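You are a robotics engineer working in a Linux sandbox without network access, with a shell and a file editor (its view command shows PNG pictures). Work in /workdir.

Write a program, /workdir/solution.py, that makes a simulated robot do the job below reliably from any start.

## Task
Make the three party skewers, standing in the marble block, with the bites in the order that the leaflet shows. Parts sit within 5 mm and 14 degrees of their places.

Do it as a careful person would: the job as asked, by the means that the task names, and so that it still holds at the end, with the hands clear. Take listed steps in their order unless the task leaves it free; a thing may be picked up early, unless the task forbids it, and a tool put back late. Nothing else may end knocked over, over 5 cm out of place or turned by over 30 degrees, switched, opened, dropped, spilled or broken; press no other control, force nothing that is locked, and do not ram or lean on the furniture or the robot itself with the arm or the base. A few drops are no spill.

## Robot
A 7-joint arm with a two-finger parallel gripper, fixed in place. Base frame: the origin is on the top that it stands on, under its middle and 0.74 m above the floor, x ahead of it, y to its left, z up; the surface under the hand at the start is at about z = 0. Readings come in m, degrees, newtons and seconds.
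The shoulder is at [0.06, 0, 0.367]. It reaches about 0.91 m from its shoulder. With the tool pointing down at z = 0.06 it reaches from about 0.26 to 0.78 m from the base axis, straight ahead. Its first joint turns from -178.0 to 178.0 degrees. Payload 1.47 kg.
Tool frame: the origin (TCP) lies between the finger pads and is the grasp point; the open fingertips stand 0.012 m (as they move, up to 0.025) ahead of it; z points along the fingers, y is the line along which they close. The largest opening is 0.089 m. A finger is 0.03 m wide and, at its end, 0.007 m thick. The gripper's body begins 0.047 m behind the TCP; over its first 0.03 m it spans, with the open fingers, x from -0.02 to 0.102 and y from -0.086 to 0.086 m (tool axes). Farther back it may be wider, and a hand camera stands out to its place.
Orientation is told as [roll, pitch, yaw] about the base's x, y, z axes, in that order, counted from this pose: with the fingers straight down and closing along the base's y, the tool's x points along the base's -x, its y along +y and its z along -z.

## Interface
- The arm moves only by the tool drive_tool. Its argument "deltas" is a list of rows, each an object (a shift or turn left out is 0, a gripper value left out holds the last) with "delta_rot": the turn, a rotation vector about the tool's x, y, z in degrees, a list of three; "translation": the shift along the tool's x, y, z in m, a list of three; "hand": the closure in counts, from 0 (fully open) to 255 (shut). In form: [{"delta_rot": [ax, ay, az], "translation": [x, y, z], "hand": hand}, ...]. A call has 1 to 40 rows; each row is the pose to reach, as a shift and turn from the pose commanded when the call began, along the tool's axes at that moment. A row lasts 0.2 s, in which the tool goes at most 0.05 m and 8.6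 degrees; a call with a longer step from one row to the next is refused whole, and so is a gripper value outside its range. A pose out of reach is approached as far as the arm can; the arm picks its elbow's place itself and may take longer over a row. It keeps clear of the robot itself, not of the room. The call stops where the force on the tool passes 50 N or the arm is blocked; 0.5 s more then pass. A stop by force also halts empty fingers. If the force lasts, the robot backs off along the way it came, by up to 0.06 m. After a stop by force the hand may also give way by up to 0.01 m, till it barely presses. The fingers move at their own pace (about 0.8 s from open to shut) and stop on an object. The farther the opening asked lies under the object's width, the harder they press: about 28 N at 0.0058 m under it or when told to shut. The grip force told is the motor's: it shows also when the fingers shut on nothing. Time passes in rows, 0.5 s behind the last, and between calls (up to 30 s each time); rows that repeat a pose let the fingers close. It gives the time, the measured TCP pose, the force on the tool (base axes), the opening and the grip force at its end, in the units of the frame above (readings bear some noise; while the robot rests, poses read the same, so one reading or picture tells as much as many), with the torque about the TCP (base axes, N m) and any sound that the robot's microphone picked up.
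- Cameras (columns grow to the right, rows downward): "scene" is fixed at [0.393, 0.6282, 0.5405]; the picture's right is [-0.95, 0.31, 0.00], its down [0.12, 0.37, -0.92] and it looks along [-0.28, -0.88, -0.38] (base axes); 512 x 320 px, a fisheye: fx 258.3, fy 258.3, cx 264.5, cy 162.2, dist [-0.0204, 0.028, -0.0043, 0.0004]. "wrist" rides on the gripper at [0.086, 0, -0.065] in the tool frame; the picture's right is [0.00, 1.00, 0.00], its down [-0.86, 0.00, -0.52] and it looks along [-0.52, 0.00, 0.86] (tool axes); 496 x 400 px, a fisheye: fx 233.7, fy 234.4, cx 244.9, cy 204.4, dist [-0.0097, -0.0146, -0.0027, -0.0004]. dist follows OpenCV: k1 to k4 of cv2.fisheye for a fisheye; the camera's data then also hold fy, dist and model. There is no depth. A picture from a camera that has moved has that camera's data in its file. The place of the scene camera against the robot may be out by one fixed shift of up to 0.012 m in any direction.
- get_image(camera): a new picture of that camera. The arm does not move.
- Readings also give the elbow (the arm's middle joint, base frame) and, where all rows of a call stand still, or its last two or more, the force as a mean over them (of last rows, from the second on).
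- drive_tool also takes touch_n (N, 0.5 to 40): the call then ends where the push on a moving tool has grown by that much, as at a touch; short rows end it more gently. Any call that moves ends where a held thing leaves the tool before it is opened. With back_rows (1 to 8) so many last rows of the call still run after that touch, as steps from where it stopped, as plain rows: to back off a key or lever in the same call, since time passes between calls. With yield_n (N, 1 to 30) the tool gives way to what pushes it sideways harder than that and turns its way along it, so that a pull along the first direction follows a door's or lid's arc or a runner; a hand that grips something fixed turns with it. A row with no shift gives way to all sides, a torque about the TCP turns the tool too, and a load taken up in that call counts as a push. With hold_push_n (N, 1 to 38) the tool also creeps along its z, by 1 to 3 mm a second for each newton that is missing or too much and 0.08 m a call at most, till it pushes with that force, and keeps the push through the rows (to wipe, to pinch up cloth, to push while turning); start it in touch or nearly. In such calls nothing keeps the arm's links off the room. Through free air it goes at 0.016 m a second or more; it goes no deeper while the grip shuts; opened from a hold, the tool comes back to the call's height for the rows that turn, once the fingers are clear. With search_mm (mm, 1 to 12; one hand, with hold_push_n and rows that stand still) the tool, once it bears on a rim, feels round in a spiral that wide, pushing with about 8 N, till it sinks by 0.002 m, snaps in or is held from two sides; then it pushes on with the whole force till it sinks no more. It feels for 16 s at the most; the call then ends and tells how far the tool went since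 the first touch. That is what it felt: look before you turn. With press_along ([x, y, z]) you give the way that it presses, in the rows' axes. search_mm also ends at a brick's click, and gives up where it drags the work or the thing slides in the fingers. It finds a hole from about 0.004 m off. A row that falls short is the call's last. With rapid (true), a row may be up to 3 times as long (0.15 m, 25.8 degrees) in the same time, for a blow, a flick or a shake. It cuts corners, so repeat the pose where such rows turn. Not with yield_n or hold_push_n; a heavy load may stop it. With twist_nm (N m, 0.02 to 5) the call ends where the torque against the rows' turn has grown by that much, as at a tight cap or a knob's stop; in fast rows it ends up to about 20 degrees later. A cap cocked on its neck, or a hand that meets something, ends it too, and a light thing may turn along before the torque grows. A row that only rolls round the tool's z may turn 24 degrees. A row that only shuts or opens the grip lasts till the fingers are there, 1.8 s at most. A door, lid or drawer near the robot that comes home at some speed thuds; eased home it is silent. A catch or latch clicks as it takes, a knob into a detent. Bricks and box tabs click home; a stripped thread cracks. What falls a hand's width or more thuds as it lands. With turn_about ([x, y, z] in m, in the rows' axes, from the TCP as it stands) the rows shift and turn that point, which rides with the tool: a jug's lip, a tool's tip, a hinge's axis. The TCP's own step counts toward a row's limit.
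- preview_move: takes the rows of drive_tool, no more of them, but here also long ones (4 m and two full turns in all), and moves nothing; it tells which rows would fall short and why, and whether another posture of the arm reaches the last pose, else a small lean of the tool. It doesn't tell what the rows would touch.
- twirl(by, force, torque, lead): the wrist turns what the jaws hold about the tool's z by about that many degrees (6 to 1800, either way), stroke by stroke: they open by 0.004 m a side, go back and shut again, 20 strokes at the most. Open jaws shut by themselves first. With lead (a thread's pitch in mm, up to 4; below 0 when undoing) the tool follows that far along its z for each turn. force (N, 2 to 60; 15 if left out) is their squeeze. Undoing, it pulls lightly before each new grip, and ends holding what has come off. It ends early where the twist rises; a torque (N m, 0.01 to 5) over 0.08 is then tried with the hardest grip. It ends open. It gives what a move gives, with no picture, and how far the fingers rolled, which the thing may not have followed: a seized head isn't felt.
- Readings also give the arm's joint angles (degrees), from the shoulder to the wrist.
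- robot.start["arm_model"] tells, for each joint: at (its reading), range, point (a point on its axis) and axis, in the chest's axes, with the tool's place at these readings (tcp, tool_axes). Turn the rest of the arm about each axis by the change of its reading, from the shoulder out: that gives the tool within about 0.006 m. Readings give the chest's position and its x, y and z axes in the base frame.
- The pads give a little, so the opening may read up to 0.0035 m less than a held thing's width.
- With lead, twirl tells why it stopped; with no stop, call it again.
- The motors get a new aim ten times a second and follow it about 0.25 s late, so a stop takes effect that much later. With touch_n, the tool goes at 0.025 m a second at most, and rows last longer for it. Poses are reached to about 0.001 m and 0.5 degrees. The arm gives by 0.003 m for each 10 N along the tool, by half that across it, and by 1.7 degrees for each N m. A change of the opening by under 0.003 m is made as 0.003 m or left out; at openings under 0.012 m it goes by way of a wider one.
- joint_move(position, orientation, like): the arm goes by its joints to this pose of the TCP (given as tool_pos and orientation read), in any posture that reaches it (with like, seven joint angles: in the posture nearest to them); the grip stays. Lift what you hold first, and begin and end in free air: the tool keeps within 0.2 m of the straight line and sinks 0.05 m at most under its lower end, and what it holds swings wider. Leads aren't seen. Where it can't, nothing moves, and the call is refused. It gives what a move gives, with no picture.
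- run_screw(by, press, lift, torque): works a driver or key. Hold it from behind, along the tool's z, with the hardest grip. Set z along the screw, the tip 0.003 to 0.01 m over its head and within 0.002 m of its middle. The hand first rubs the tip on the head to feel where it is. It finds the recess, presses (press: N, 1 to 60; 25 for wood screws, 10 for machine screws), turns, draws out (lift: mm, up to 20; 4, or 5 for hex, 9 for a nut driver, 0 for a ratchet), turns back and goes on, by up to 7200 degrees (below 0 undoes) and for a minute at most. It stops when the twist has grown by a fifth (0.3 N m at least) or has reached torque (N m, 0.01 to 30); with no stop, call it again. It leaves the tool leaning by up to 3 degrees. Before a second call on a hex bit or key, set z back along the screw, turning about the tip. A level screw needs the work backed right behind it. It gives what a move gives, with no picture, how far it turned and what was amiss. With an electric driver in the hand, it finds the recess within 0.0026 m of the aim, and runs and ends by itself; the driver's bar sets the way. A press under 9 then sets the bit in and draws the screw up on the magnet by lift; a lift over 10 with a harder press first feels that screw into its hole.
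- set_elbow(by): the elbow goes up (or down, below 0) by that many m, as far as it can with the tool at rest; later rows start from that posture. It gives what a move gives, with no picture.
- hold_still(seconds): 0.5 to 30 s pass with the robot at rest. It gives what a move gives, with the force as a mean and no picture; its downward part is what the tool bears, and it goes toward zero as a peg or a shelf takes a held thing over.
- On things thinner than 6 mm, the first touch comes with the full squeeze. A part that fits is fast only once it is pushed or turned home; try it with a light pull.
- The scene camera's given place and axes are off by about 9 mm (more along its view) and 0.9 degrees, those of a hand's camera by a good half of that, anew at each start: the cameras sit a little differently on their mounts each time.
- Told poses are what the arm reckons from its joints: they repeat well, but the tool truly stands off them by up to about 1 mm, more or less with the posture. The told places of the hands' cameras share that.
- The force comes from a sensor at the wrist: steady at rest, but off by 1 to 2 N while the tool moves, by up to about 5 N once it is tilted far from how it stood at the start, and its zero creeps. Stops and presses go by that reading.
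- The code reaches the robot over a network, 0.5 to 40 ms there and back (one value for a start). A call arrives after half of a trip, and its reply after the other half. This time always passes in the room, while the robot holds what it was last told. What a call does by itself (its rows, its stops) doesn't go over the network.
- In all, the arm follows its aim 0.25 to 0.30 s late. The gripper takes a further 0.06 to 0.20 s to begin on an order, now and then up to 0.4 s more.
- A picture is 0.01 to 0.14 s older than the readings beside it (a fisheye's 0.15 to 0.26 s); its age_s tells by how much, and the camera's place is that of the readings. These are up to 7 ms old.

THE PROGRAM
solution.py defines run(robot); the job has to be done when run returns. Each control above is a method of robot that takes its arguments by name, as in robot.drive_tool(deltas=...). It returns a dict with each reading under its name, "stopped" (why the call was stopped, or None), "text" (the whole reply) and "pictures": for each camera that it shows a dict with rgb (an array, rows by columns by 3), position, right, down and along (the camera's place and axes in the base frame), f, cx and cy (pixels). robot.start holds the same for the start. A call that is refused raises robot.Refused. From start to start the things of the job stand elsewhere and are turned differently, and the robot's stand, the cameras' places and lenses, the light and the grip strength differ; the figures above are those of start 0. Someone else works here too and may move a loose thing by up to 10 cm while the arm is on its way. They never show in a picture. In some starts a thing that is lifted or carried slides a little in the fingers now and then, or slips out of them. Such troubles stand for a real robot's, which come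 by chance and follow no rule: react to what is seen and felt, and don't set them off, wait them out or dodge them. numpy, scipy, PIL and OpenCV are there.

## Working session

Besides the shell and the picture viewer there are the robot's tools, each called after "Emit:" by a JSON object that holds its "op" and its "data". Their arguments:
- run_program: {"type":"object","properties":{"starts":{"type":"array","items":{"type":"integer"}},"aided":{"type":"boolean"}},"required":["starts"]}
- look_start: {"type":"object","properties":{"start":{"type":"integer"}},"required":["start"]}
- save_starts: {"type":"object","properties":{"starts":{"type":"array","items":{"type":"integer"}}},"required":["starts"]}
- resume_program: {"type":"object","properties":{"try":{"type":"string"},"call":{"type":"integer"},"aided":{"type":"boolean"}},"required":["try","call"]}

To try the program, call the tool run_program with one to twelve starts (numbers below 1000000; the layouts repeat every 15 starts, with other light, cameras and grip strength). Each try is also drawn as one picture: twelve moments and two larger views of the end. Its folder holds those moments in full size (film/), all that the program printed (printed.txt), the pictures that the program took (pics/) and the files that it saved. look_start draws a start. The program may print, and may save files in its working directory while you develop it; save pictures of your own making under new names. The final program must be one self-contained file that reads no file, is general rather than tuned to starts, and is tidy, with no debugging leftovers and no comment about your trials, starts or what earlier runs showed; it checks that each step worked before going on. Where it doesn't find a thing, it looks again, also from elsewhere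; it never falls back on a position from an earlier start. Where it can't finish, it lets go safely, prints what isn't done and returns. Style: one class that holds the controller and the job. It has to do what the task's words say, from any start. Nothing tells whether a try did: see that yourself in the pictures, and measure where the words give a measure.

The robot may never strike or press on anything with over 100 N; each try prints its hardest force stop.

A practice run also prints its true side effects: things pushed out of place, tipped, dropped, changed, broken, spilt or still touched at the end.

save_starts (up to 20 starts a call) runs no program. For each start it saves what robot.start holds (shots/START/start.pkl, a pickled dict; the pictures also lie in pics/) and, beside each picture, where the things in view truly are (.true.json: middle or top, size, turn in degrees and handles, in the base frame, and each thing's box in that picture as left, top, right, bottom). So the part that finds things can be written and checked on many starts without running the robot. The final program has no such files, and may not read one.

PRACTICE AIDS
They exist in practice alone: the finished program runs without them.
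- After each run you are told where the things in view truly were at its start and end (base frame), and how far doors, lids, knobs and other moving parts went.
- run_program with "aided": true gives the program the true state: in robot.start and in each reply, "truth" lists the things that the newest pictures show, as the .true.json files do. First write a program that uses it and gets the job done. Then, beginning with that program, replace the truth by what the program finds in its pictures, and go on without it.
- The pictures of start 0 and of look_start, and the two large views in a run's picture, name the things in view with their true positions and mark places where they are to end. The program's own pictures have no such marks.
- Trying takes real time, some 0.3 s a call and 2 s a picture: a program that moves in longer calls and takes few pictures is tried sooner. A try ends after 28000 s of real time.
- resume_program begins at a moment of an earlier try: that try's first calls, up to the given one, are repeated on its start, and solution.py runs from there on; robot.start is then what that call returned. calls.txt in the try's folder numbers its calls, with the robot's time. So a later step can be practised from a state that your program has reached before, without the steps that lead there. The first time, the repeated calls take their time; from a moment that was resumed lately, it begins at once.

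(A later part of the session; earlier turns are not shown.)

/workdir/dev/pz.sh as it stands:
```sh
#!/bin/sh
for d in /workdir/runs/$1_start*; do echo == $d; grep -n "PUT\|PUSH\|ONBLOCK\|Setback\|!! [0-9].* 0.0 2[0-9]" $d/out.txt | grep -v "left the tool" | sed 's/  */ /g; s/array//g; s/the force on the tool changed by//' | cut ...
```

Emit:
{"op": "run_program", "data": {"starts": [40,42,39,55,56,57], "aided": true}}

```text
start 40: the program ran to its end; ended at 687 s after 484 calls; force stops 0; side effects: none; picture: runs/062_start40/film.png
truly, at the start (base frame, m): marble block middle [0.437, -0.067, 0.016], turned -51.0 degrees; party pick middle [0.301, 0.238, 0.074], turned -48.0 degrees; cucumber chunk middle [0.214, 0.08, 0.012], turned -48.0 degrees; mozzarella pearl middle [0.61, -0.267, 0.015], turned -46.0 degrees; pierced tomato middle [0.656, -0.315, 0.016], turned -46.0 degrees; queen olive middle [0.565, -0.219, 0.015], turned -46.0 degrees; party pick middle [0.341, 0.193, 0.074], turned -48.0 degrees; salami chunk middle [0.258, 0.031, 0.012], turned -48.0 degrees; cheddar cube middle [0.17, 0.129, 0.014], turned -48.0 degrees; cucumber chunk middle [0.322, 0.088, 0.012], turned -48.0 degrees; pierced tomato middle [0.63, -0.157, 0.016], turned -46.0 degrees; party pick middle [0.381, 0.149, 0.074], turned -48.0 degrees; cheddar cube middle [0.278, 0.137, 0.014], turned -48.0 degrees; salami chunk middle [0.234, 0.186, 0.012], turned -48.0 degrees; mozzarella pearl middle [0.721, -0.253, 0.015], turned -46.0 degrees; queen olive middle [0.675, -0.205, 0.015], turned -46.0 degrees
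truly, at the end (base frame, m): marble block middle [0.437, -0.067, 0.016], turned -51.0 degrees; party pick middle [0.481, -0.121, 0.078], turned -57.0 degrees; cucumber chunk middle [0.437, -0.067, 0.092], turned -38.0 degrees; mozzarella pearl middle [0.393, -0.012, 0.075], turned -144.0 degrees; pierced tomato middle [0.438, -0.067, 0.112], turned -142.0 degrees; queen olive middle [0.393, -0.012, 0.12], turned -155.0 degrees; party pick middle [0.437, -0.067, 0.078], turned -105.0 degrees; salami chunk middle [0.437, -0.067, 0.056], turned 1.0 degrees; cheddar cube middle [0.437, -0.067, 0.074], turned -51.0 degrees; cucumber chunk middle [0.393, -0.013, 0.056], turned 22.0 degrees; pierced tomato middle [0.393, -0.012, 0.098], turned -110.0 degrees; cheddar cube middle [0.48, -0.122, 0.058], turned -50.0 degrees; salami chunk middle [0.481, -0.121, 0.076], turned -127.0 degrees; mozzarella pearl middle [0.481, -0.121, 0.095], turned -141.0 degrees; queen olive middle [0.481, -0.121, 0.117], turned -75.0 degrees; pick tray middle [0.266, 0.127, 0.009], turned -48.0 degrees
Setback: the salami is not where it was
Skewer 1: cucumber, mozzarella, tomato, olive
Skewer 2: salami, cheddar, cucumber, tomato
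Skewer 3: cheddar, salami, mozzarella, olive

start 42: the program ran to its end; ended at 707 s after 502 calls; force stops 0; side effects: none; picture: runs/062_start42/film.png
truly, at the start (base frame, m): marble block middle [0.279, -0.334, 0.016], turned -102.0 degrees; party pick middle [0.401, -0.035, 0.074], turned -90.0 degrees; cucumber chunk middle [0.231, -0.095, 0.012], turned -90.0 degrees; mozzarella pearl middle [0.243, -0.626, 0.015], turned -85.0 degrees; pierced tomato middle [0.249, -0.691, 0.016], turned -85.0 degrees; queen olive middle [0.237, -0.56, 0.015], turned -85.0 degrees; salami chunk middle [0.231, -0.161, 0.012], turned -90.0 degrees; cheddar cube middle [0.231, -0.029, 0.014], turned -90.0 degrees; cucumber chunk middle [0.316, -0.161, 0.012], turned -90.0 degrees; pierced tomato middle [0.327, -0.552, 0.016], turned -85.0 degrees; cheddar cube middle [0.316, -0.095, 0.014], turned -90.0 degrees; salami chunk middle [0.316, -0.029, 0.012], turned -90.0 degrees; mozzarella pearl middle [0.338, -0.684, 0.015], turned -85.0 degrees; queen olive middle [0.333, -0.618, 0.015], turned -85.0 degrees
truly, at the end (base frame, m): marble block middle [0.279, -0.334, 0.016], turned -102.0 degrees; party pick middle [0.264, -0.402, 0.078], turned -120.0 degrees; cucumber chunk middle [0.278, -0.334, 0.092], turned -73.0 degrees; mozzarella pearl middle [0.293, -0.265, 0.075], turned 149.0 degrees; pierced tomato middle [0.279, -0.334, 0.112], turned 174.0 degrees; queen olive middle [0.293, -0.265, 0.12], turned 169.0 degrees; party pick middle [0.279, -0.334, 0.078], turned -158.0 degrees; salami chunk middle [0.278, -0.334, 0.056], turned 4.0 degrees; cheddar cube middle [0.279, -0.334, 0.074], turned -102.0 degrees; cucumber chunk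 middle [0.294, -0.265, 0.056], turned -131.0 degrees; pierced tomato middle [0.293, -0.265, 0.098], turned -155.0 degrees; party pick middle [0.293, -0.265, 0.078], turned -158.0 degrees; cheddar cube middle [0.264, -0.402, 0.058], turned -11.0 degrees; salami chunk middle [0.264, -0.402, 0.076], turned -26.0 degrees; mozzarella pearl middle [0.264, -0.403, 0.095], turned 174.0 degrees; queen olive middle [0.265, -0.403, 0.117], turned -125.0 degrees
Setback: the mozzarella is not where it was
Skewer 1: cucumber, mozzarella, tomato, olive
Skewer 2: salami, cheddar, cucumber, tomato
Skewer 3: cheddar, salami, mozzarella, olive

start 39: the program ran to its end; ended at 674 s after 476 calls; force stops 0; side effects: none; picture: runs/062_start39/film.png
truly, at the start (base frame, m): marble block middle [0.438, -0.062, 0.016], turned -61.0 degrees; party pick middle [0.311, 0.236, 0.074], turned -44.0 degrees; cucumber chunk middle [0.235, 0.072, 0.012], turned -44.0 degrees; mozzarella pearl middle [0.611, -0.258, 0.015], turned -47.0 degrees; pierced tomato middle [0.657, -0.306, 0.016], turned -47.0 degrees; queen olive middle [0.566, -0.21, 0.015], turned -47.0 degrees; party pick middle [0.354, 0.194, 0.074], turned -44.0 degrees; salami chunk middle [0.283, 0.026, 0.012], turned -44.0 degrees; cheddar cube middle [0.188, 0.118, 0.014], turned -44.0 degrees; cucumber chunk middle [0.342, 0.087, 0.012], turned -44.0 degrees; pierced tomato middle [0.631, -0.148, 0.016], turned -47.0 degrees; party pick middle [0.397, 0.152, 0.074], turned -44.0 degrees; cheddar cube middle [0.295, 0.133, 0.014], turned -44.0 degrees; salami chunk middle [0.247, 0.179, 0.012], turned -44.0 degrees; mozzarella pearl middle [0.722, -0.244, 0.015], turned -47.0 degrees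; queen olive middle [0.676, -0.196, 0.015], turned -47.0 degrees
truly, at the end (base frame, m): marble block middle [0.438, -0.062, 0.016], turned -61.0 degrees; party pick middle [0.471, -0.124, 0.078], turned -46.0 degrees; cucumber chunk middle [0.438, -0.062, 0.092], turned -31.0 degrees; mozzarella pearl middle [0.404, -0.001, 0.075], turned -143.0 degrees; pierced tomato middle [0.438, -0.063, 0.112], turned -158.0 degrees; queen olive middle [0.404, -0.001, 0.12], turned -115.0 degrees; party pick middle [0.438, -0.062, 0.078], turned -118.0 degrees; salami chunk middle [0.438, -0.062, 0.056], turned 45.0 degrees; cheddar cube middle [0.438, -0.063, 0.074], turned -62.0 degrees; cucumber chunk middle [0.404, 0.0, 0.056], turned 23.0 degrees; pierced tomato middle [0.404, -0.001, 0.098], turned -105.0 degrees; cheddar cube middle [0.471, -0.124, 0.058], turned -61.0 degrees; salami chunk middle [0.471, -0.124, 0.076], turned -166.0 degrees; mozzarella pearl middle [0.471, -0.123, 0.095], turned 35.0 degrees; queen olive middle [0.471, -0.124, 0.117], turned -90.0 degrees; pick tray middle [0.284, 0.123, 0.009], turned -44.0 degrees
Skewer 1: cucumber, mozzarella, tomato, olive
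Skewer 2: salami, cheddar, cucumber, tomato
Skewer 3: cheddar, salami, mozzarella, olive

start 55: the program ran to its end; ended at 732 s after 491 calls; force stops 0; side effects: none; picture: runs/062_start55/film.png
truly, at the start (base frame, m): marble block middle [0.437, -0.067, 0.016], turned -51.0 degrees; party pick middle [0.301, 0.238, 0.074], turned -48.0 degrees; cucumber chunk middle [0.214, 0.08, 0.012], turned -48.0 degrees; mozzarella pearl middle [0.61, -0.267, 0.015], turned -46.0 degrees; pierced tomato middle [0.656, -0.315, 0.016], turned -46.0 degrees; queen olive middle [0.565, -0.219, 0.015], turned -46.0 degrees; party pick middle [0.341, 0.193, 0.074], turned -48.0 degrees; salami chunk middle [0.258, 0.031, 0.012], turned -48.0 degrees; cheddar cube middle [0.17, 0.129, 0.014], turned -48.0 degrees; cucumber chunk middle [0.322, 0.088, 0.012], turned -48.0 degrees; pierced tomato middle [0.63, -0.157, 0.016], turned -46.0 degrees; party pick middle [0.381, 0.149, 0.074], turned -48.0 degrees; cheddar cube middle [0.278, 0.137, 0.014], turned -48.0 degrees; salami chunk middle [0.234, 0.186, 0.012], turned -48.0 degrees; mozzarella pearl middle [0.721, -0.253, 0.015], turned -46.0 degrees; queen olive middle [0.675, -0.205, 0.015], turned -46.0 degrees
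truly, at the end (base frame, m): marble block middle [0.437, -0.067, 0.016], turned -51.0 degrees; party pick middle [0.481, -0.121, 0.078], turned -103.0 degrees; cucumber chunk middle [0.437, -0.067, 0.092], turned -39.0 degrees; mozzarella pearl middle [0.393, -0.013, 0.075], turned -149.0 degrees; pierced tomato middle [0.437, -0.067, 0.112], turned -143.0 degrees; queen olive middle [0.394, -0.013, 0.12], turned -83.0 degrees; salami chunk middle [0.437, -0.067, 0.056], turned 35.0 degrees; cheddar cube middle [0.437, -0.067, 0.074], turned -51.0 degrees; cucumber chunk middle [0.393, -0.013, 0.056], turned 22.0 degrees; pierced tomato middle [0.393, -0.013, 0.098], turned -109.0 degrees; party pick middle [0.393, -0.012, 0.078], turned 77.0 degrees; cheddar cube middle [0.481, -0.122, 0.058], turned -52.0 degrees; salami chunk middle [0.481, -0.121, 0.076], turned -129.0 degrees; mozzarella pearl middle [0.48, -0.122, 0.095], turned -143.0 degrees; queen olive middle [0.481, -0.122, 0.117], turned -82.0 degrees; pick tray middle [0.266, 0.127, 0.009], turned -48.0 degrees
Setback: the cheddar is not where it was
Skewer 1: cucumber, mozzarella, tomato, olive
Skewer 2: salami, cheddar, cucumber, tomato
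Skewer 3: cheddar, salami, mozzarella, olive

start 56: the program ran to its end; ended at 685 s after 482 calls; force stops 0; side effects: none; picture: runs/062_start56/film.png
truly, at the start (base frame, m): marble block middle [0.472, -0.086, 0.016], turned -57.0 degrees; party pick middle [0.309, 0.223, 0.074], turned -40.0 degrees; cucumber chunk middle [0.246, 0.054, 0.012], turned -40.0 degrees; mozzarella pearl middle [0.644, -0.282, 0.015], turned -45.0 degrees; pierced tomato middle [0.691, -0.329, 0.016], turned -45.0 degrees; queen olive middle [0.598, -0.235, 0.015], turned -45.0 degrees; party pick middle [0.355, 0.185, 0.074], turned -40.0 degrees; salami chunk middle [0.296, 0.012, 0.012], turned -40.0 degrees; cheddar cube middle [0.195, 0.097, 0.014], turned -40.0 degrees; cucumber chunk middle [0.351, 0.077, 0.012], turned -40.0 degrees; pierced tomato middle [0.661, -0.172, 0.016], turned -45.0 degrees; party pick middle [0.401, 0.146, 0.074], turned -40.0 degrees; cheddar cube middle [0.3, 0.119, 0.014], turned -40.0 degrees; salami chunk middle [0.25, 0.162, 0.012], turned -40.0 degrees; mozzarella pearl middle [0.754, -0.265, 0.015], turned -45.0 degrees; queen olive middle [0.708, -0.219, 0.015], turned -45.0 degrees
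truly, at the end (base frame, m): marble block middle [0.472, -0.086, 0.016], turned -57.0 degrees; party pick middle [0.51, -0.144, 0.078], turned -146.0 degrees; cucumber chunk middle [0.471, -0.086, 0.092], turned -21.0 degrees; mozzarella pearl middle [0.434, -0.026, 0.075], turned -149.0 degrees; pierced tomato middle [0.471, -0.086, 0.112], turned -146.0 degrees; queen olive middle [0.434, -0.028, 0.12], turned -155.0 degrees; party pick middle [0.471, -0.086, 0.078], turned -125.0 degrees; salami chunk middle [0.471, -0.086, 0.056], turned 40.0 degrees; cheddar cube middle [0.471, -0.086, 0.074], turned 34.0 degrees; cucumber chunk middle [0.433, -0.027, 0.056], turned 26.0 degrees; pierced tomato middle [0.433, -0.027, 0.098], turned -111.0 degrees; cheddar cube middle [0.51, -0.144, 0.058], turned 34.0 degrees; salami chunk middle [0.51, -0.143, 0.076], turned 9.0 degrees; mozzarella pearl middle [0.509, -0.144, 0.095], turned -146.0 degrees; queen olive middle [0.511, -0.144, 0.117], turned -85.0 degrees; pick tray middle [0.29, 0.108, 0.009], turned -40.0 degrees
Skewer 1: cucumber, mozzarella, tomato, olive
Skewer 2: salami, cheddar, cucumber, tomato
Skewer 3: cheddar, salami, mozzarella, olive

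start 57: the program ran to its end; ended at 698 s after 494 calls; force stops 0; side effects: none; picture: runs/062_start57/film.png
truly, at the start (base frame, m): marble block middle [0.279, -0.334, 0.016], turned -102.0 degrees; party pick middle [0.401, -0.035, 0.074], turned -90.0 degrees; cucumber chunk middle [0.231, -0.095, 0.012], turned -90.0 degrees; mozzarella pearl middle [0.243, -0.626, 0.015], turned -85.0 degrees; pierced tomato middle [0.249, -0.691, 0.016], turned -85.0 degrees; queen olive middle [0.237, -0.56, 0.015], turned -85.0 degrees; party pick middle [0.401, -0.095, 0.074], turned -90.0 degrees; salami chunk middle [0.231, -0.161, 0.012], turned -90.0 degrees; cheddar cube middle [0.231, -0.029, 0.014], turned -90.0 degrees; cucumber chunk middle [0.316, -0.161, 0.012], turned -90.0 degrees; pierced tomato middle [0.327, -0.552, 0.016], turned -85.0 degrees; party pick middle [0.401, -0.155, 0.074], turned -90.0 degrees; cheddar cube middle [0.316, -0.095, 0.014], turned -90.0 degrees; salami chunk middle [0.316, -0.029, 0.012], turned -90.0 degrees; mozzarella pearl middle [0.338, -0.684, 0.015], turned -85.0 degrees; queen olive middle [0.333, -0.618, 0.015], turned -85.0 degrees
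truly, at the end (base frame, m): marble block middle [0.279, -0.334, 0.016], turned -102.0 degrees; party pick middle [0.265, -0.402, 0.078], turned -161.0 degrees; cucumber chunk middle [0.279, -0.333, 0.092], turned -72.0 degrees; mozzarella pearl middle [0.293, -0.264, 0.075], turned 166.0 degrees; pierced tomato middle [0.278, -0.333, 0.112], turned 179.0 degrees; queen olive middle [0.293, -0.265, 0.12], turned 165.0 degrees; party pick middle [0.279, -0.334, 0.078], turned -155.0 degrees; salami chunk middle [0.28, -0.334, 0.056], turned 3.0 degrees; cheddar cube middle [0.278, -0.333, 0.074], turned -102.0 degrees; cucumber chunk middle [0.294, -0.264, 0.056], turned -132.0 degrees; pierced tomato middle [0.293, -0.265, 0.098], turned -154.0 degrees; cheddar cube middle [0.264, -0.402, 0.058], turned 168.0 degrees; salami chunk middle [0.265, -0.402, 0.076], turned -27.0 degrees; mozzarella pearl middle [0.264, -0.402, 0.095], turned 173.0 degrees; queen olive middle [0.264, -0.402, 0.117], turned -123.0 degrees; pick tray middle [0.301, -0.095, 0.009], turned -90.0 degrees
Setback: the cheddar is not where it was
Skewer 1: cucumber, mozzarella, tomato, olive
Skewer 2: salami, cheddar, cucumber, tomato
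Skewer 3: cheddar, salami, mozzarella, olive
```

```bash
cd /workdir/dev; ./pz.sh 062; grep -h "grip 0" ../runs/062_start*/out.txt | awk '{k=$2; n[k]++; s[k]=s[k]" "$4} END{for(k in n) print k, n[k], s[k]}'; grep -c "!!" ../runs/062_start*/out.txt; grep "!!" ../runs/062_start40/out.txt | cut -c1-220
```

```text
== /workdir/runs/062_start39
== /workdir/runs/062_start40
117:>> Setback: the salami is not where it was
== /workdir/runs/062_start42
154:>> Setback: the mozzarella is not where it was
== /workdir/runs/062_start55
173:>> Setback: the cheddar is not where it was
== /workdir/runs/062_start56
== /workdir/runs/062_start57
135:>> Setback: the cheddar is not where it was
0.0227 12  4.4 8.2 4.6 5.3 7.3 8.5 6.7 8.6 4.7 7.1 5.9 5.7
0.0169 12  4.9 4.4 4.1 4.5 6.8 4.2 7.8 6.2 5.1 4.4 4.7 2.6
0.0229 12  5.9 6.9 5.6 6.6 5.6 9.0 5.3 7.3 4.7 7.1 4.1 6.8
0.0292 12  5.3 5.7 5.8 3.9 8.1 5.0 5.9 6.3 3.1 6.5 6.3 4.2
0.0267 12  5.6 10.5 7.0 6.5 7.8 11.3 8.2 6.6 8.2 6.3 4.7 7.1
0.0 18  25.4 25.6 25.6 25.5 25.1 25.9 25.3 25.7 26.0 19.5 19.1 19.3 25.5 25.4 25.6 22.5 22.3 23.3
0.0205 12  8.1 7.7 6.4 7.0 8.4 7.8 6.7 6.9 6.3 6.0 4.7 4.0
../runs/062_start39/out.txt:7
../runs/062_start40/out.txt:21
../runs/062_start42/out.txt:5
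../runs/062_start55/out.txt:12
../runs/062_start56/out.txt:4
../runs/062_start57/out.txt:4
   !! 57 92.8 stopped in row 19: the force on the tool changed by  [0.0, 0.1, -140.6] [0.04, -0.03, -0.01] [] [0.3951, -0.0121, 0.1345] [-0.3, -0.1, 0.1] 0.0036 26.1
   !! 85 127.0 stopped in row 19: the force on the tool changed by  [0.1, 0.1, -140.7] [0.02, 0.0, 0.0] [] [0.4386, -0.0665, 0.1352] [0.2, 0.1, 0.4] 0.0036 25.3
   !! 111 160.0 stopped in row 20: the force on the tool changed by  [-0.1, -0.2, -140.8] [-0.01, -0.03, 0.0] [] [0.4834, -0.1211, 0.135] [-0.4, 0.2, 0.4] 0.0041 24.9
   !! 139 202.6 stopped in row 23: the force on the tool changed by  [-0.1, -30.0, -125.6] [-0.22, -0.06, 0.09] [] [0.3975, -0.0082, 0.0788] [-1.0, 0.7, -0.7] 0.0312 5.2
   !! 169 253.3 stopped in row 6: the force on the tool changed by a [0.2, -29.9, 164.9] [-0.08, -0.02, 0.05] [] [0.3244, 0.0874, 0.0328] [-0.7, 0.6, -0.4] 0.044 0.1
   !! 197 295.5 stopped in row 6: the force on the tool changed by a [-0.1, -29.9, -137.8] [-0.19, 0.0, 0.07] [] [0.2824, 0.1403, 0.0336] [-0.7, 0.7, -1.1] 0.0372 0.0
   !! 208 311.1 stopped in row 23: the force on the tool changed by  [0.0, -30.1, -140.8] [-0.14, -0.02, 0.07] [] [0.4857, -0.1193, 0.0799] [-0.6, 0.5, -0.8] 0.0228 6.7
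   !! 225 331.6 stopped in row 5: the force on the tool changed by a [0.1, 30.1, 150.1] [0.08, 0.0, 0.03] [] [0.6087, -0.2664, 0.0342] [0.0, -0.5, 0.2] 0.0428 0.0
   !! 236 348.5 stopped in row 20: the force on the tool changed by  [-0.2, 30.0, 53.9] [-0.18, -0.01, 0.06] [] [0.3966, -0.0096, 0.0954] [-0.6, 0.6, -1.5] 0.0248 3.7
   !! 255 378.6 stopped in row 6: the force on the tool changed by a [-0.1, -30.3, -136.5] [-0.15, 0.0, 0.06] [] [0.1757, 0.1334, 0.0331] [-0.6, 0.6, -1.3] 0.0372 0.0
   !! 283 423.2 stopped in row 6: the force on the tool changed by a [0.1, 30.0, 120.1] [-0.02, -0.04, 0.0] [] [0.2324, 0.1912, 0.0329] [-0.1, -0.3, -0.2] 0.0435 0.0
   !! 313 463.9 stopped in row 6: the force on the tool changed by a [-0.1, 29.8, 120.0] [0.0, -0.04, 0.01] [] [0.6298, -0.1549, 0.0339] [0.1, -0.4, -0.2] 0.042 0.0
   !! 324 478.3 stopped in row 16: the force on the tool changed by  [0.2, 29.9, 54.3] [-0.21, -0.03, 0.08] [] [0.3968, -0.0102, 0.1177] [-0.5, 0.8, -1.0] 0.0252 4.9
   !! 371 543.4 stopped in row 5: the force on the tool changed by a [-0.3, 30.1, 135.1] [0.0, 0.0, 0.01] [] [0.72, -0.2507, 0.0346] [0.2, -0.4, 0.1] 0.042 0.2
   !! 382 558.2 stopped in row 16: the force on the tool changed by  [0.1, 30.2, 39.4] [-0.21, -0.04, 0.1] [] [0.4859, -0.1189, 0.1153] [-0.8, 0.9, -0.8] 0.026 5.2
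   !! 402 584.2 stopped in row 4: the force on the tool changed by a [-0.1, 30.1, 164.8] [0.1, 0.05, 0.06] [] [0.5628, -0.2191, 0.0347] [0.4, -0.8, 0.4] 0.0351 0.0
   !! 413 599.6 stopped in row 11: the force on the tool changed by  [-0.1, 29.9, 54.0] [-0.2, 0.01, 0.05] [] [0.396, -0.0091, 0.1406] [-0.4, 0.6, -1.1] 0.0192 4.3
   !! 432 624.1 stopped in row 4: the force on the tool changed by a [0.0, 30.1, 134.8] [0.03, -0.07, 0.03] [] [0.6557, -0.3133, 0.0341] [-0.1, -0.5, -0.5] 0.0428 0.1
   !! 443 638.8 stopped in row 13: the force on the tool changed by  [-0.1, 29.8, 39.3] [-0.17, -0.03, 0.07] [] [0.441, -0.0653, 0.1312] [-0.6, 0.6, -0.7] 0.026 6.9
   !! 462 663.7 stopped in row 4: the force on the tool changed by a [0.2, 29.9, 74.9] [-0.18, -0.07, 0.04] [] [0.6783, -0.2015, 0.035] [-0.7, 0.2, -0.8] 0.0351 0.2
   !! 473 677.1 stopped in row 12: the force on the tool changed by  [0.0, 30.0, 39.3] [-0.22, 0.01, 0.09] [] [0.4869, -0.1184, 0.1386] [-0.7, 0.9, -1.9] 0.0188 3.5
```

View /workdir/runs/062_start40/film.png

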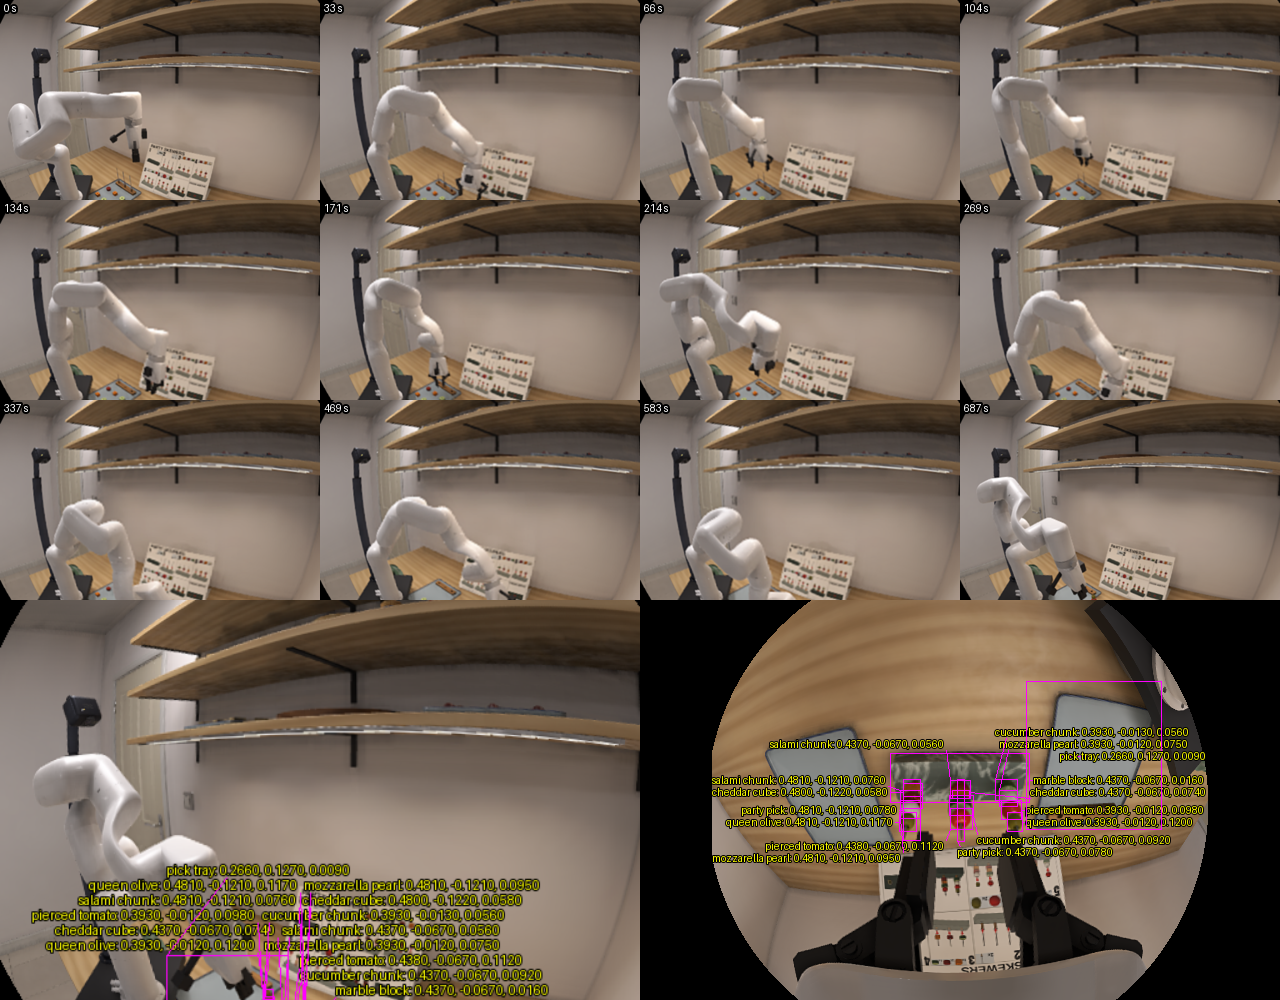

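```bash
cd /workdir/dev; sed -n 52,125p ../runs/053_start39/out.txt | sed 's/  */ /g; s/array//g; s/the force on the tool changed by//' | cut -c1-190
```

```text
 grip 0.0229 0.026 6.6
 SET DOWN
 PUT tomato 31 7 [ 0.4594 -0.0872 0.0435]
STEP pick 0 0
 look 18 look_at_holder call 78 t 120.9 J [ 33. -7. 2. 150. 5. 33. -40.]
 fit inspect_pick pick 1 sup 0.53 shift [0.3 0.8 0. ] err [-0. 0.5 0. ] 0
 inspected 1 pick [0.397 0.1525 0.074 ] like 1.00 sup 0.53 lean 0 err [-0. 0.5 0. ] 0
 plan pick [0.397 0.1525 0.074 ] (0, 'lean 0', ([ 0., 0., 57.]), 0.3)
 look 19 take call 83 t 125.6 J [ 30. -5. -5. 148. -1. 37. -80.]
 fit confirm pick 2 sup 0.52 shift [0. 0.2 0. ] err [0. 0.8 0. ] 0
 fit confirm pick 1 sup 0.51 shift [ 0.2 -0.1 0. ] err [0.2 0.6 0. ] 0
 look 20 take call 86 t 130.0 J [ 29. 5. -5. 150. 1. 25. -82.]
 fit confirm pick 3 sup 0.49 shift [-0.1 -0.6 0. ] err [-0.1 0.2 0. ] 0
 fit confirm pick 1 sup 0.49 shift [-0.1 -0.3 0. ] err [-0.2 -0.1 0. ] 0
 grip 0.0 0.004 24.7
 hole [ 0.4052 -0.0013 -0. ] block [ 0.4382 -0.0633 -0. ] -61.92 grip [-0.6 -0. 56.5]
 look 21 hover call 92 t 138.6 J [ 0. -11. -1. 152. -0. 39. -28.]
 fit place hole 1 sup 0.82 shift [-0. -0.5 0. ]
 !! 94 143.1 stopped in row 4:  a [0.2, -0.1, -151.8] [0.04, -0.03, 0.0] [] [0.4063, -0.0007, 0.1611] [0.1, -0.1, 0.3] 0.0035 25.8
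 !! 97 146.3 stopped in row 4:  a [0.1, -0.1, -151.8] [0.01, 0.03, 0.01] [] [0.4064, -0.0026, 0.1616] [0.1, 0.0, 0.2] 0.0035 25.5
 !! 100 149.6 stopped in row 4:  a [0.1, -0.1, -151.8] [0.03, 0.06, 0.0] [] [0.405, 0.0005, 0.1615] [0.2, 0.0, 0.0] 0.0035 24.9
 !! 103 152.8 stopped in row 4:  a [0.1, -0.1, -151.8] [0.03, -0.04, 0.02] [] [0.4046, -0.0023, 0.1613] [-0.1, 0.0, 0.0] 0.0035 26.1
 !! 106 156.1 stopped in row 4:  a [0.1, -0.1, -151.8] [0.07, 0.0, 0.0] [] [0.408, -0.0003, 0.1612] [0.2, -0.2, 0.3] 0.0035 25.7
 !! 109 159.4 stopped in row 4:  a [0.1, -0.1, -151.8] [0.05, 0.03, 0.01] [] [0.4024, -0.0032, 0.1613] [0.0, 0.0, 0.1] 0.0035 25.6
 !! 112 162.8 stopped in row 4:  a [0.1, -0.1, -151.8] [0.06, -0.02, 0.0] [] [0.4096, 0.0011, 0.1611] [0.1, 0.0, 0.6] 0.0035 25.7
 !! 115 166.1 stopped in row 4:  a [0.1, -0.1, -151.8] [0.04, -0.01, 0.01] [] [0.4048, -0.0039, 0.1613] [-0.2, 0.0, 0.1] 0.0035 25.3
 !! 118 169.4 stopped in row 4:  a [0.2, 0.0, -151.8] [0.09, -0.02, 0.01] [] [0.4065, 0.0014, 0.161] [0.5, -0.4, 0.4] 0.0035 25.8
 !! 121 172.6 stopped in row 4:  a [0.1, -0.1, -151.8] [0.02, 0.0, 0.01] [] [0.4032, -0.0004, 0.161] [-0.1, -0.1, 0.3] 0.0035 25.3
 !! 124 175.9 stopped in row 4:  a [0.1, -0.1, -151.8] [0.06, -0.04, 0.0] [] [0.4086, -0.0016, 0.1608] [0.0, -0.2, 0.4] 0.0035 25.3
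 feel pick depth -4.7 probes 11
 look 22 foot_swing call 127 t 177.8 J [ 0. -5. -1. 153. -0. 31. -28.]
 SWING slid -4.7 [12.1 -0. ]
 !! 129 181.4 stopped in row 8:  a [0.1, -0.1, -151.8] [0.03, 0.0, 0.01] [] [0.4162, 0.0044, 0.152] [-0.1, -0.2, 0.6] 0.0035 25.2
 !! 132 184.7 stopped in row 5:  a [0.1, -0.1, -151.8] [0.04, -0.04, 0.0] [] [0.4174, 0.0026, 0.1605] [-0.2, -0.3, -0.1] 0.0035 25.9
 !! 135 189.0 stopped in row 9:  a [0.3, -0.1, -151.8] [-0.02, -0.05, 0.02] [] [0.4156, 0.0056, 0.1521] [0.4, -0.8, 0.8] 0.0035 25.6
 !! 138 193.2 stopped in row 9:  a [0.1, -0.1, -151.8] [0.07, -0.01, 0.01] [] [0.4147, 0.0037, 0.1514] [-0.2, -0.4, 0.4] 0.0035 24.9
 !! 141 196.4 stopped in row 4:  a [0.1, -0.1, -151.8] [0.04, -0.03, 0.0] [] [0.4188, 0.0059, 0.161] [-0.1, 0.0, 0.4] 0.0035 25.3
 !! 144 199.9 stopped in row 5:  a [0.2, 0.0, -151.8] [0.03, -0.07, 0.01] [] [0.4132, 0.0028, 0.1602] [0.1, 0.2, 0.6] 0.0035 25.5
 !! 147 203.4 stopped in row 4:  a [0.1, -0.2, -151.8] [0.03, -0.03, 0.0] [] [0.4201, 0.0063, 0.1606] [-0.3, -0.1, 0.6] 0.0035 26.1
 !! 150 206.7 stopped in row 4:  a [0.1, -0.1, -151.8] [0.03, -0.01, 0.01] [] [0.4159, 0.0023, 0.1601] [0.0, 0.1, 0.4] 0.0035 25.5
 !! 153 210.8 stopped in row 8:  a [0.3, -0.1, -151.8] [-0.03, -0.05, 0.02] [] [0.4175, 0.0065, 0.1523] [0.3, -0.9, 0.4] 0.0035 25.6
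 !! 156 214.3 stopped in row 5:  a [0.0, 0.2, -151.8] [0.07, -0.05, 0.0] [] [0.4143, 0.005, 0.1601] [0.1, -0.3, 0.2] 0.0035 24.9
 !! 159 218.4 stopped in row 8:  a [-0.3, 0.1, -151.9] [0.17, -0.02, -0.01] [] [0.4189, 0.0042, 0.1526] [-0.7, 0.7, 0.6] 0.0035 26.2
 feel pick depth -3.6 probes 11
>> Setback: the pick does not go in
STEP pick 0 1
 SET DOWN
 !! 164 228.2 stopped in row 14:  [0.0, -0.1, -75.0] [0.03, 0.02, 0.0] [] [0.403, -0.2256, 0.1283] [-0.6, -0.3, 1.0] 0.0035 25.7
 look 23 look_at_holder call 170 t 236.0 J [ 32. -7. 3. 150. 6. 33. -40.]
 fit note_picks pick 1 sup 0.13 shift [-1.1 2.5 0. ] err [ 42.5 -40.9 0. ] 0
 fit note_picks pick 1 sup 0.51 shift [-0.6 1.8 0. ] err [0.4 0.6 0. ] 0
 fit note_picks pick 1 sup 0.59 shift [-0.4 1.6 0. ] err [0.9 0.6 0. ] 0
 look 24 sightings call 173 t 239.8 J [-18. -5. -1. 141. -7. 44. -86.]
 look 25 sightings call 176 t 244.9 J [-34. -0. -13. 135. 7. 46. 72.]
 look 26 sightings call 179 t 248.6 J [-38. 14. -1. 117. 3. 54. 22.]
 stray 3 pick [ 0.4056 -0.2392 0.07 ] like 0.51 sup 0.52 lean 0 err [-0.4 -1.2 0. ] 0
 look 27 inspect_pick call 182 t 256.8 J [-27. 3. 3. 137. -15. 42. -73.]
 look 28 inspect_pick call 185 t 262.1 J [-35. -2. -10. 144. 16. 37. 93.]
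 look 29 inspect_pick call 188 t 264.6 J [-35. 5. -10. 134. 15. 45. 64.]
 look 30 inspect_pick call 191 t 267.9 J [-33. 16. -1. 117. -1. 57. -4.]
 stray 4 pick [ 0.4058 -0.2395 0.07 ] like 0.49 sup 0.55 lean 0 err [-0.2 -1.5 0. ] 0
 inspected 4 pick [ 0.4058 -0.2395 0.07 ] like 0.49 sup 0.55 lean 0 err [-0.2 -1.5 0. ] 0
 look 31 inspect_pick call 194 t 278.3 J [-31. 3. 7. 137. -15. 43. -73.]
 look 32 inspect_pick call 197 t 283.6 J [-38. -2. -6. 144. 16. 37. 93.]
 look 33 inspect_pick call 200 t 286.1 J [-38. 5. -7. 133. 15. 45. 64.]
 look 34 inspect_pick call 203 t 289.4 J [-35. 16. 2. 116. -1. 57. -3.]
 stray 4 pick [ 0.4058 -0.2394 0.07 ] like 0.48 sup 0.56 lean 0 err [-0.2 -1.4 0. ] 0
 inspected 4 pick [ 0.4058 -0.2394 0.07 ] like 0.48 sup 0.56 lean 0 err [-0.2 -1.4 0. ] 0
 plan pick [ 0.4058 -0.2394 0.07 ] (0, 'lean 0', ([ 0., 0., 57.]), 0.2)
 look 35 take call 207 t 300.6 J [-40. 4. 5. 138. -0. 38. -49.]
 fit confirm pick 5 sup 0.56 shift [ 0. -0.2 0. ] err [-0.2 -1.6 0. ] 0
 fit confirm pick 1 sup 0.54 shift [0.1 0. 0. ] err [-0.1 -1.6 0. ] 0
 look 36 take call 210 t 305.0 J [-33. 13. -1. 140. 1. 28. -50.]
 fit confirm pick 6 sup 0.56 shift [0. 0.2 0. ] err [-0.2 -1.4 0. ] 0
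```

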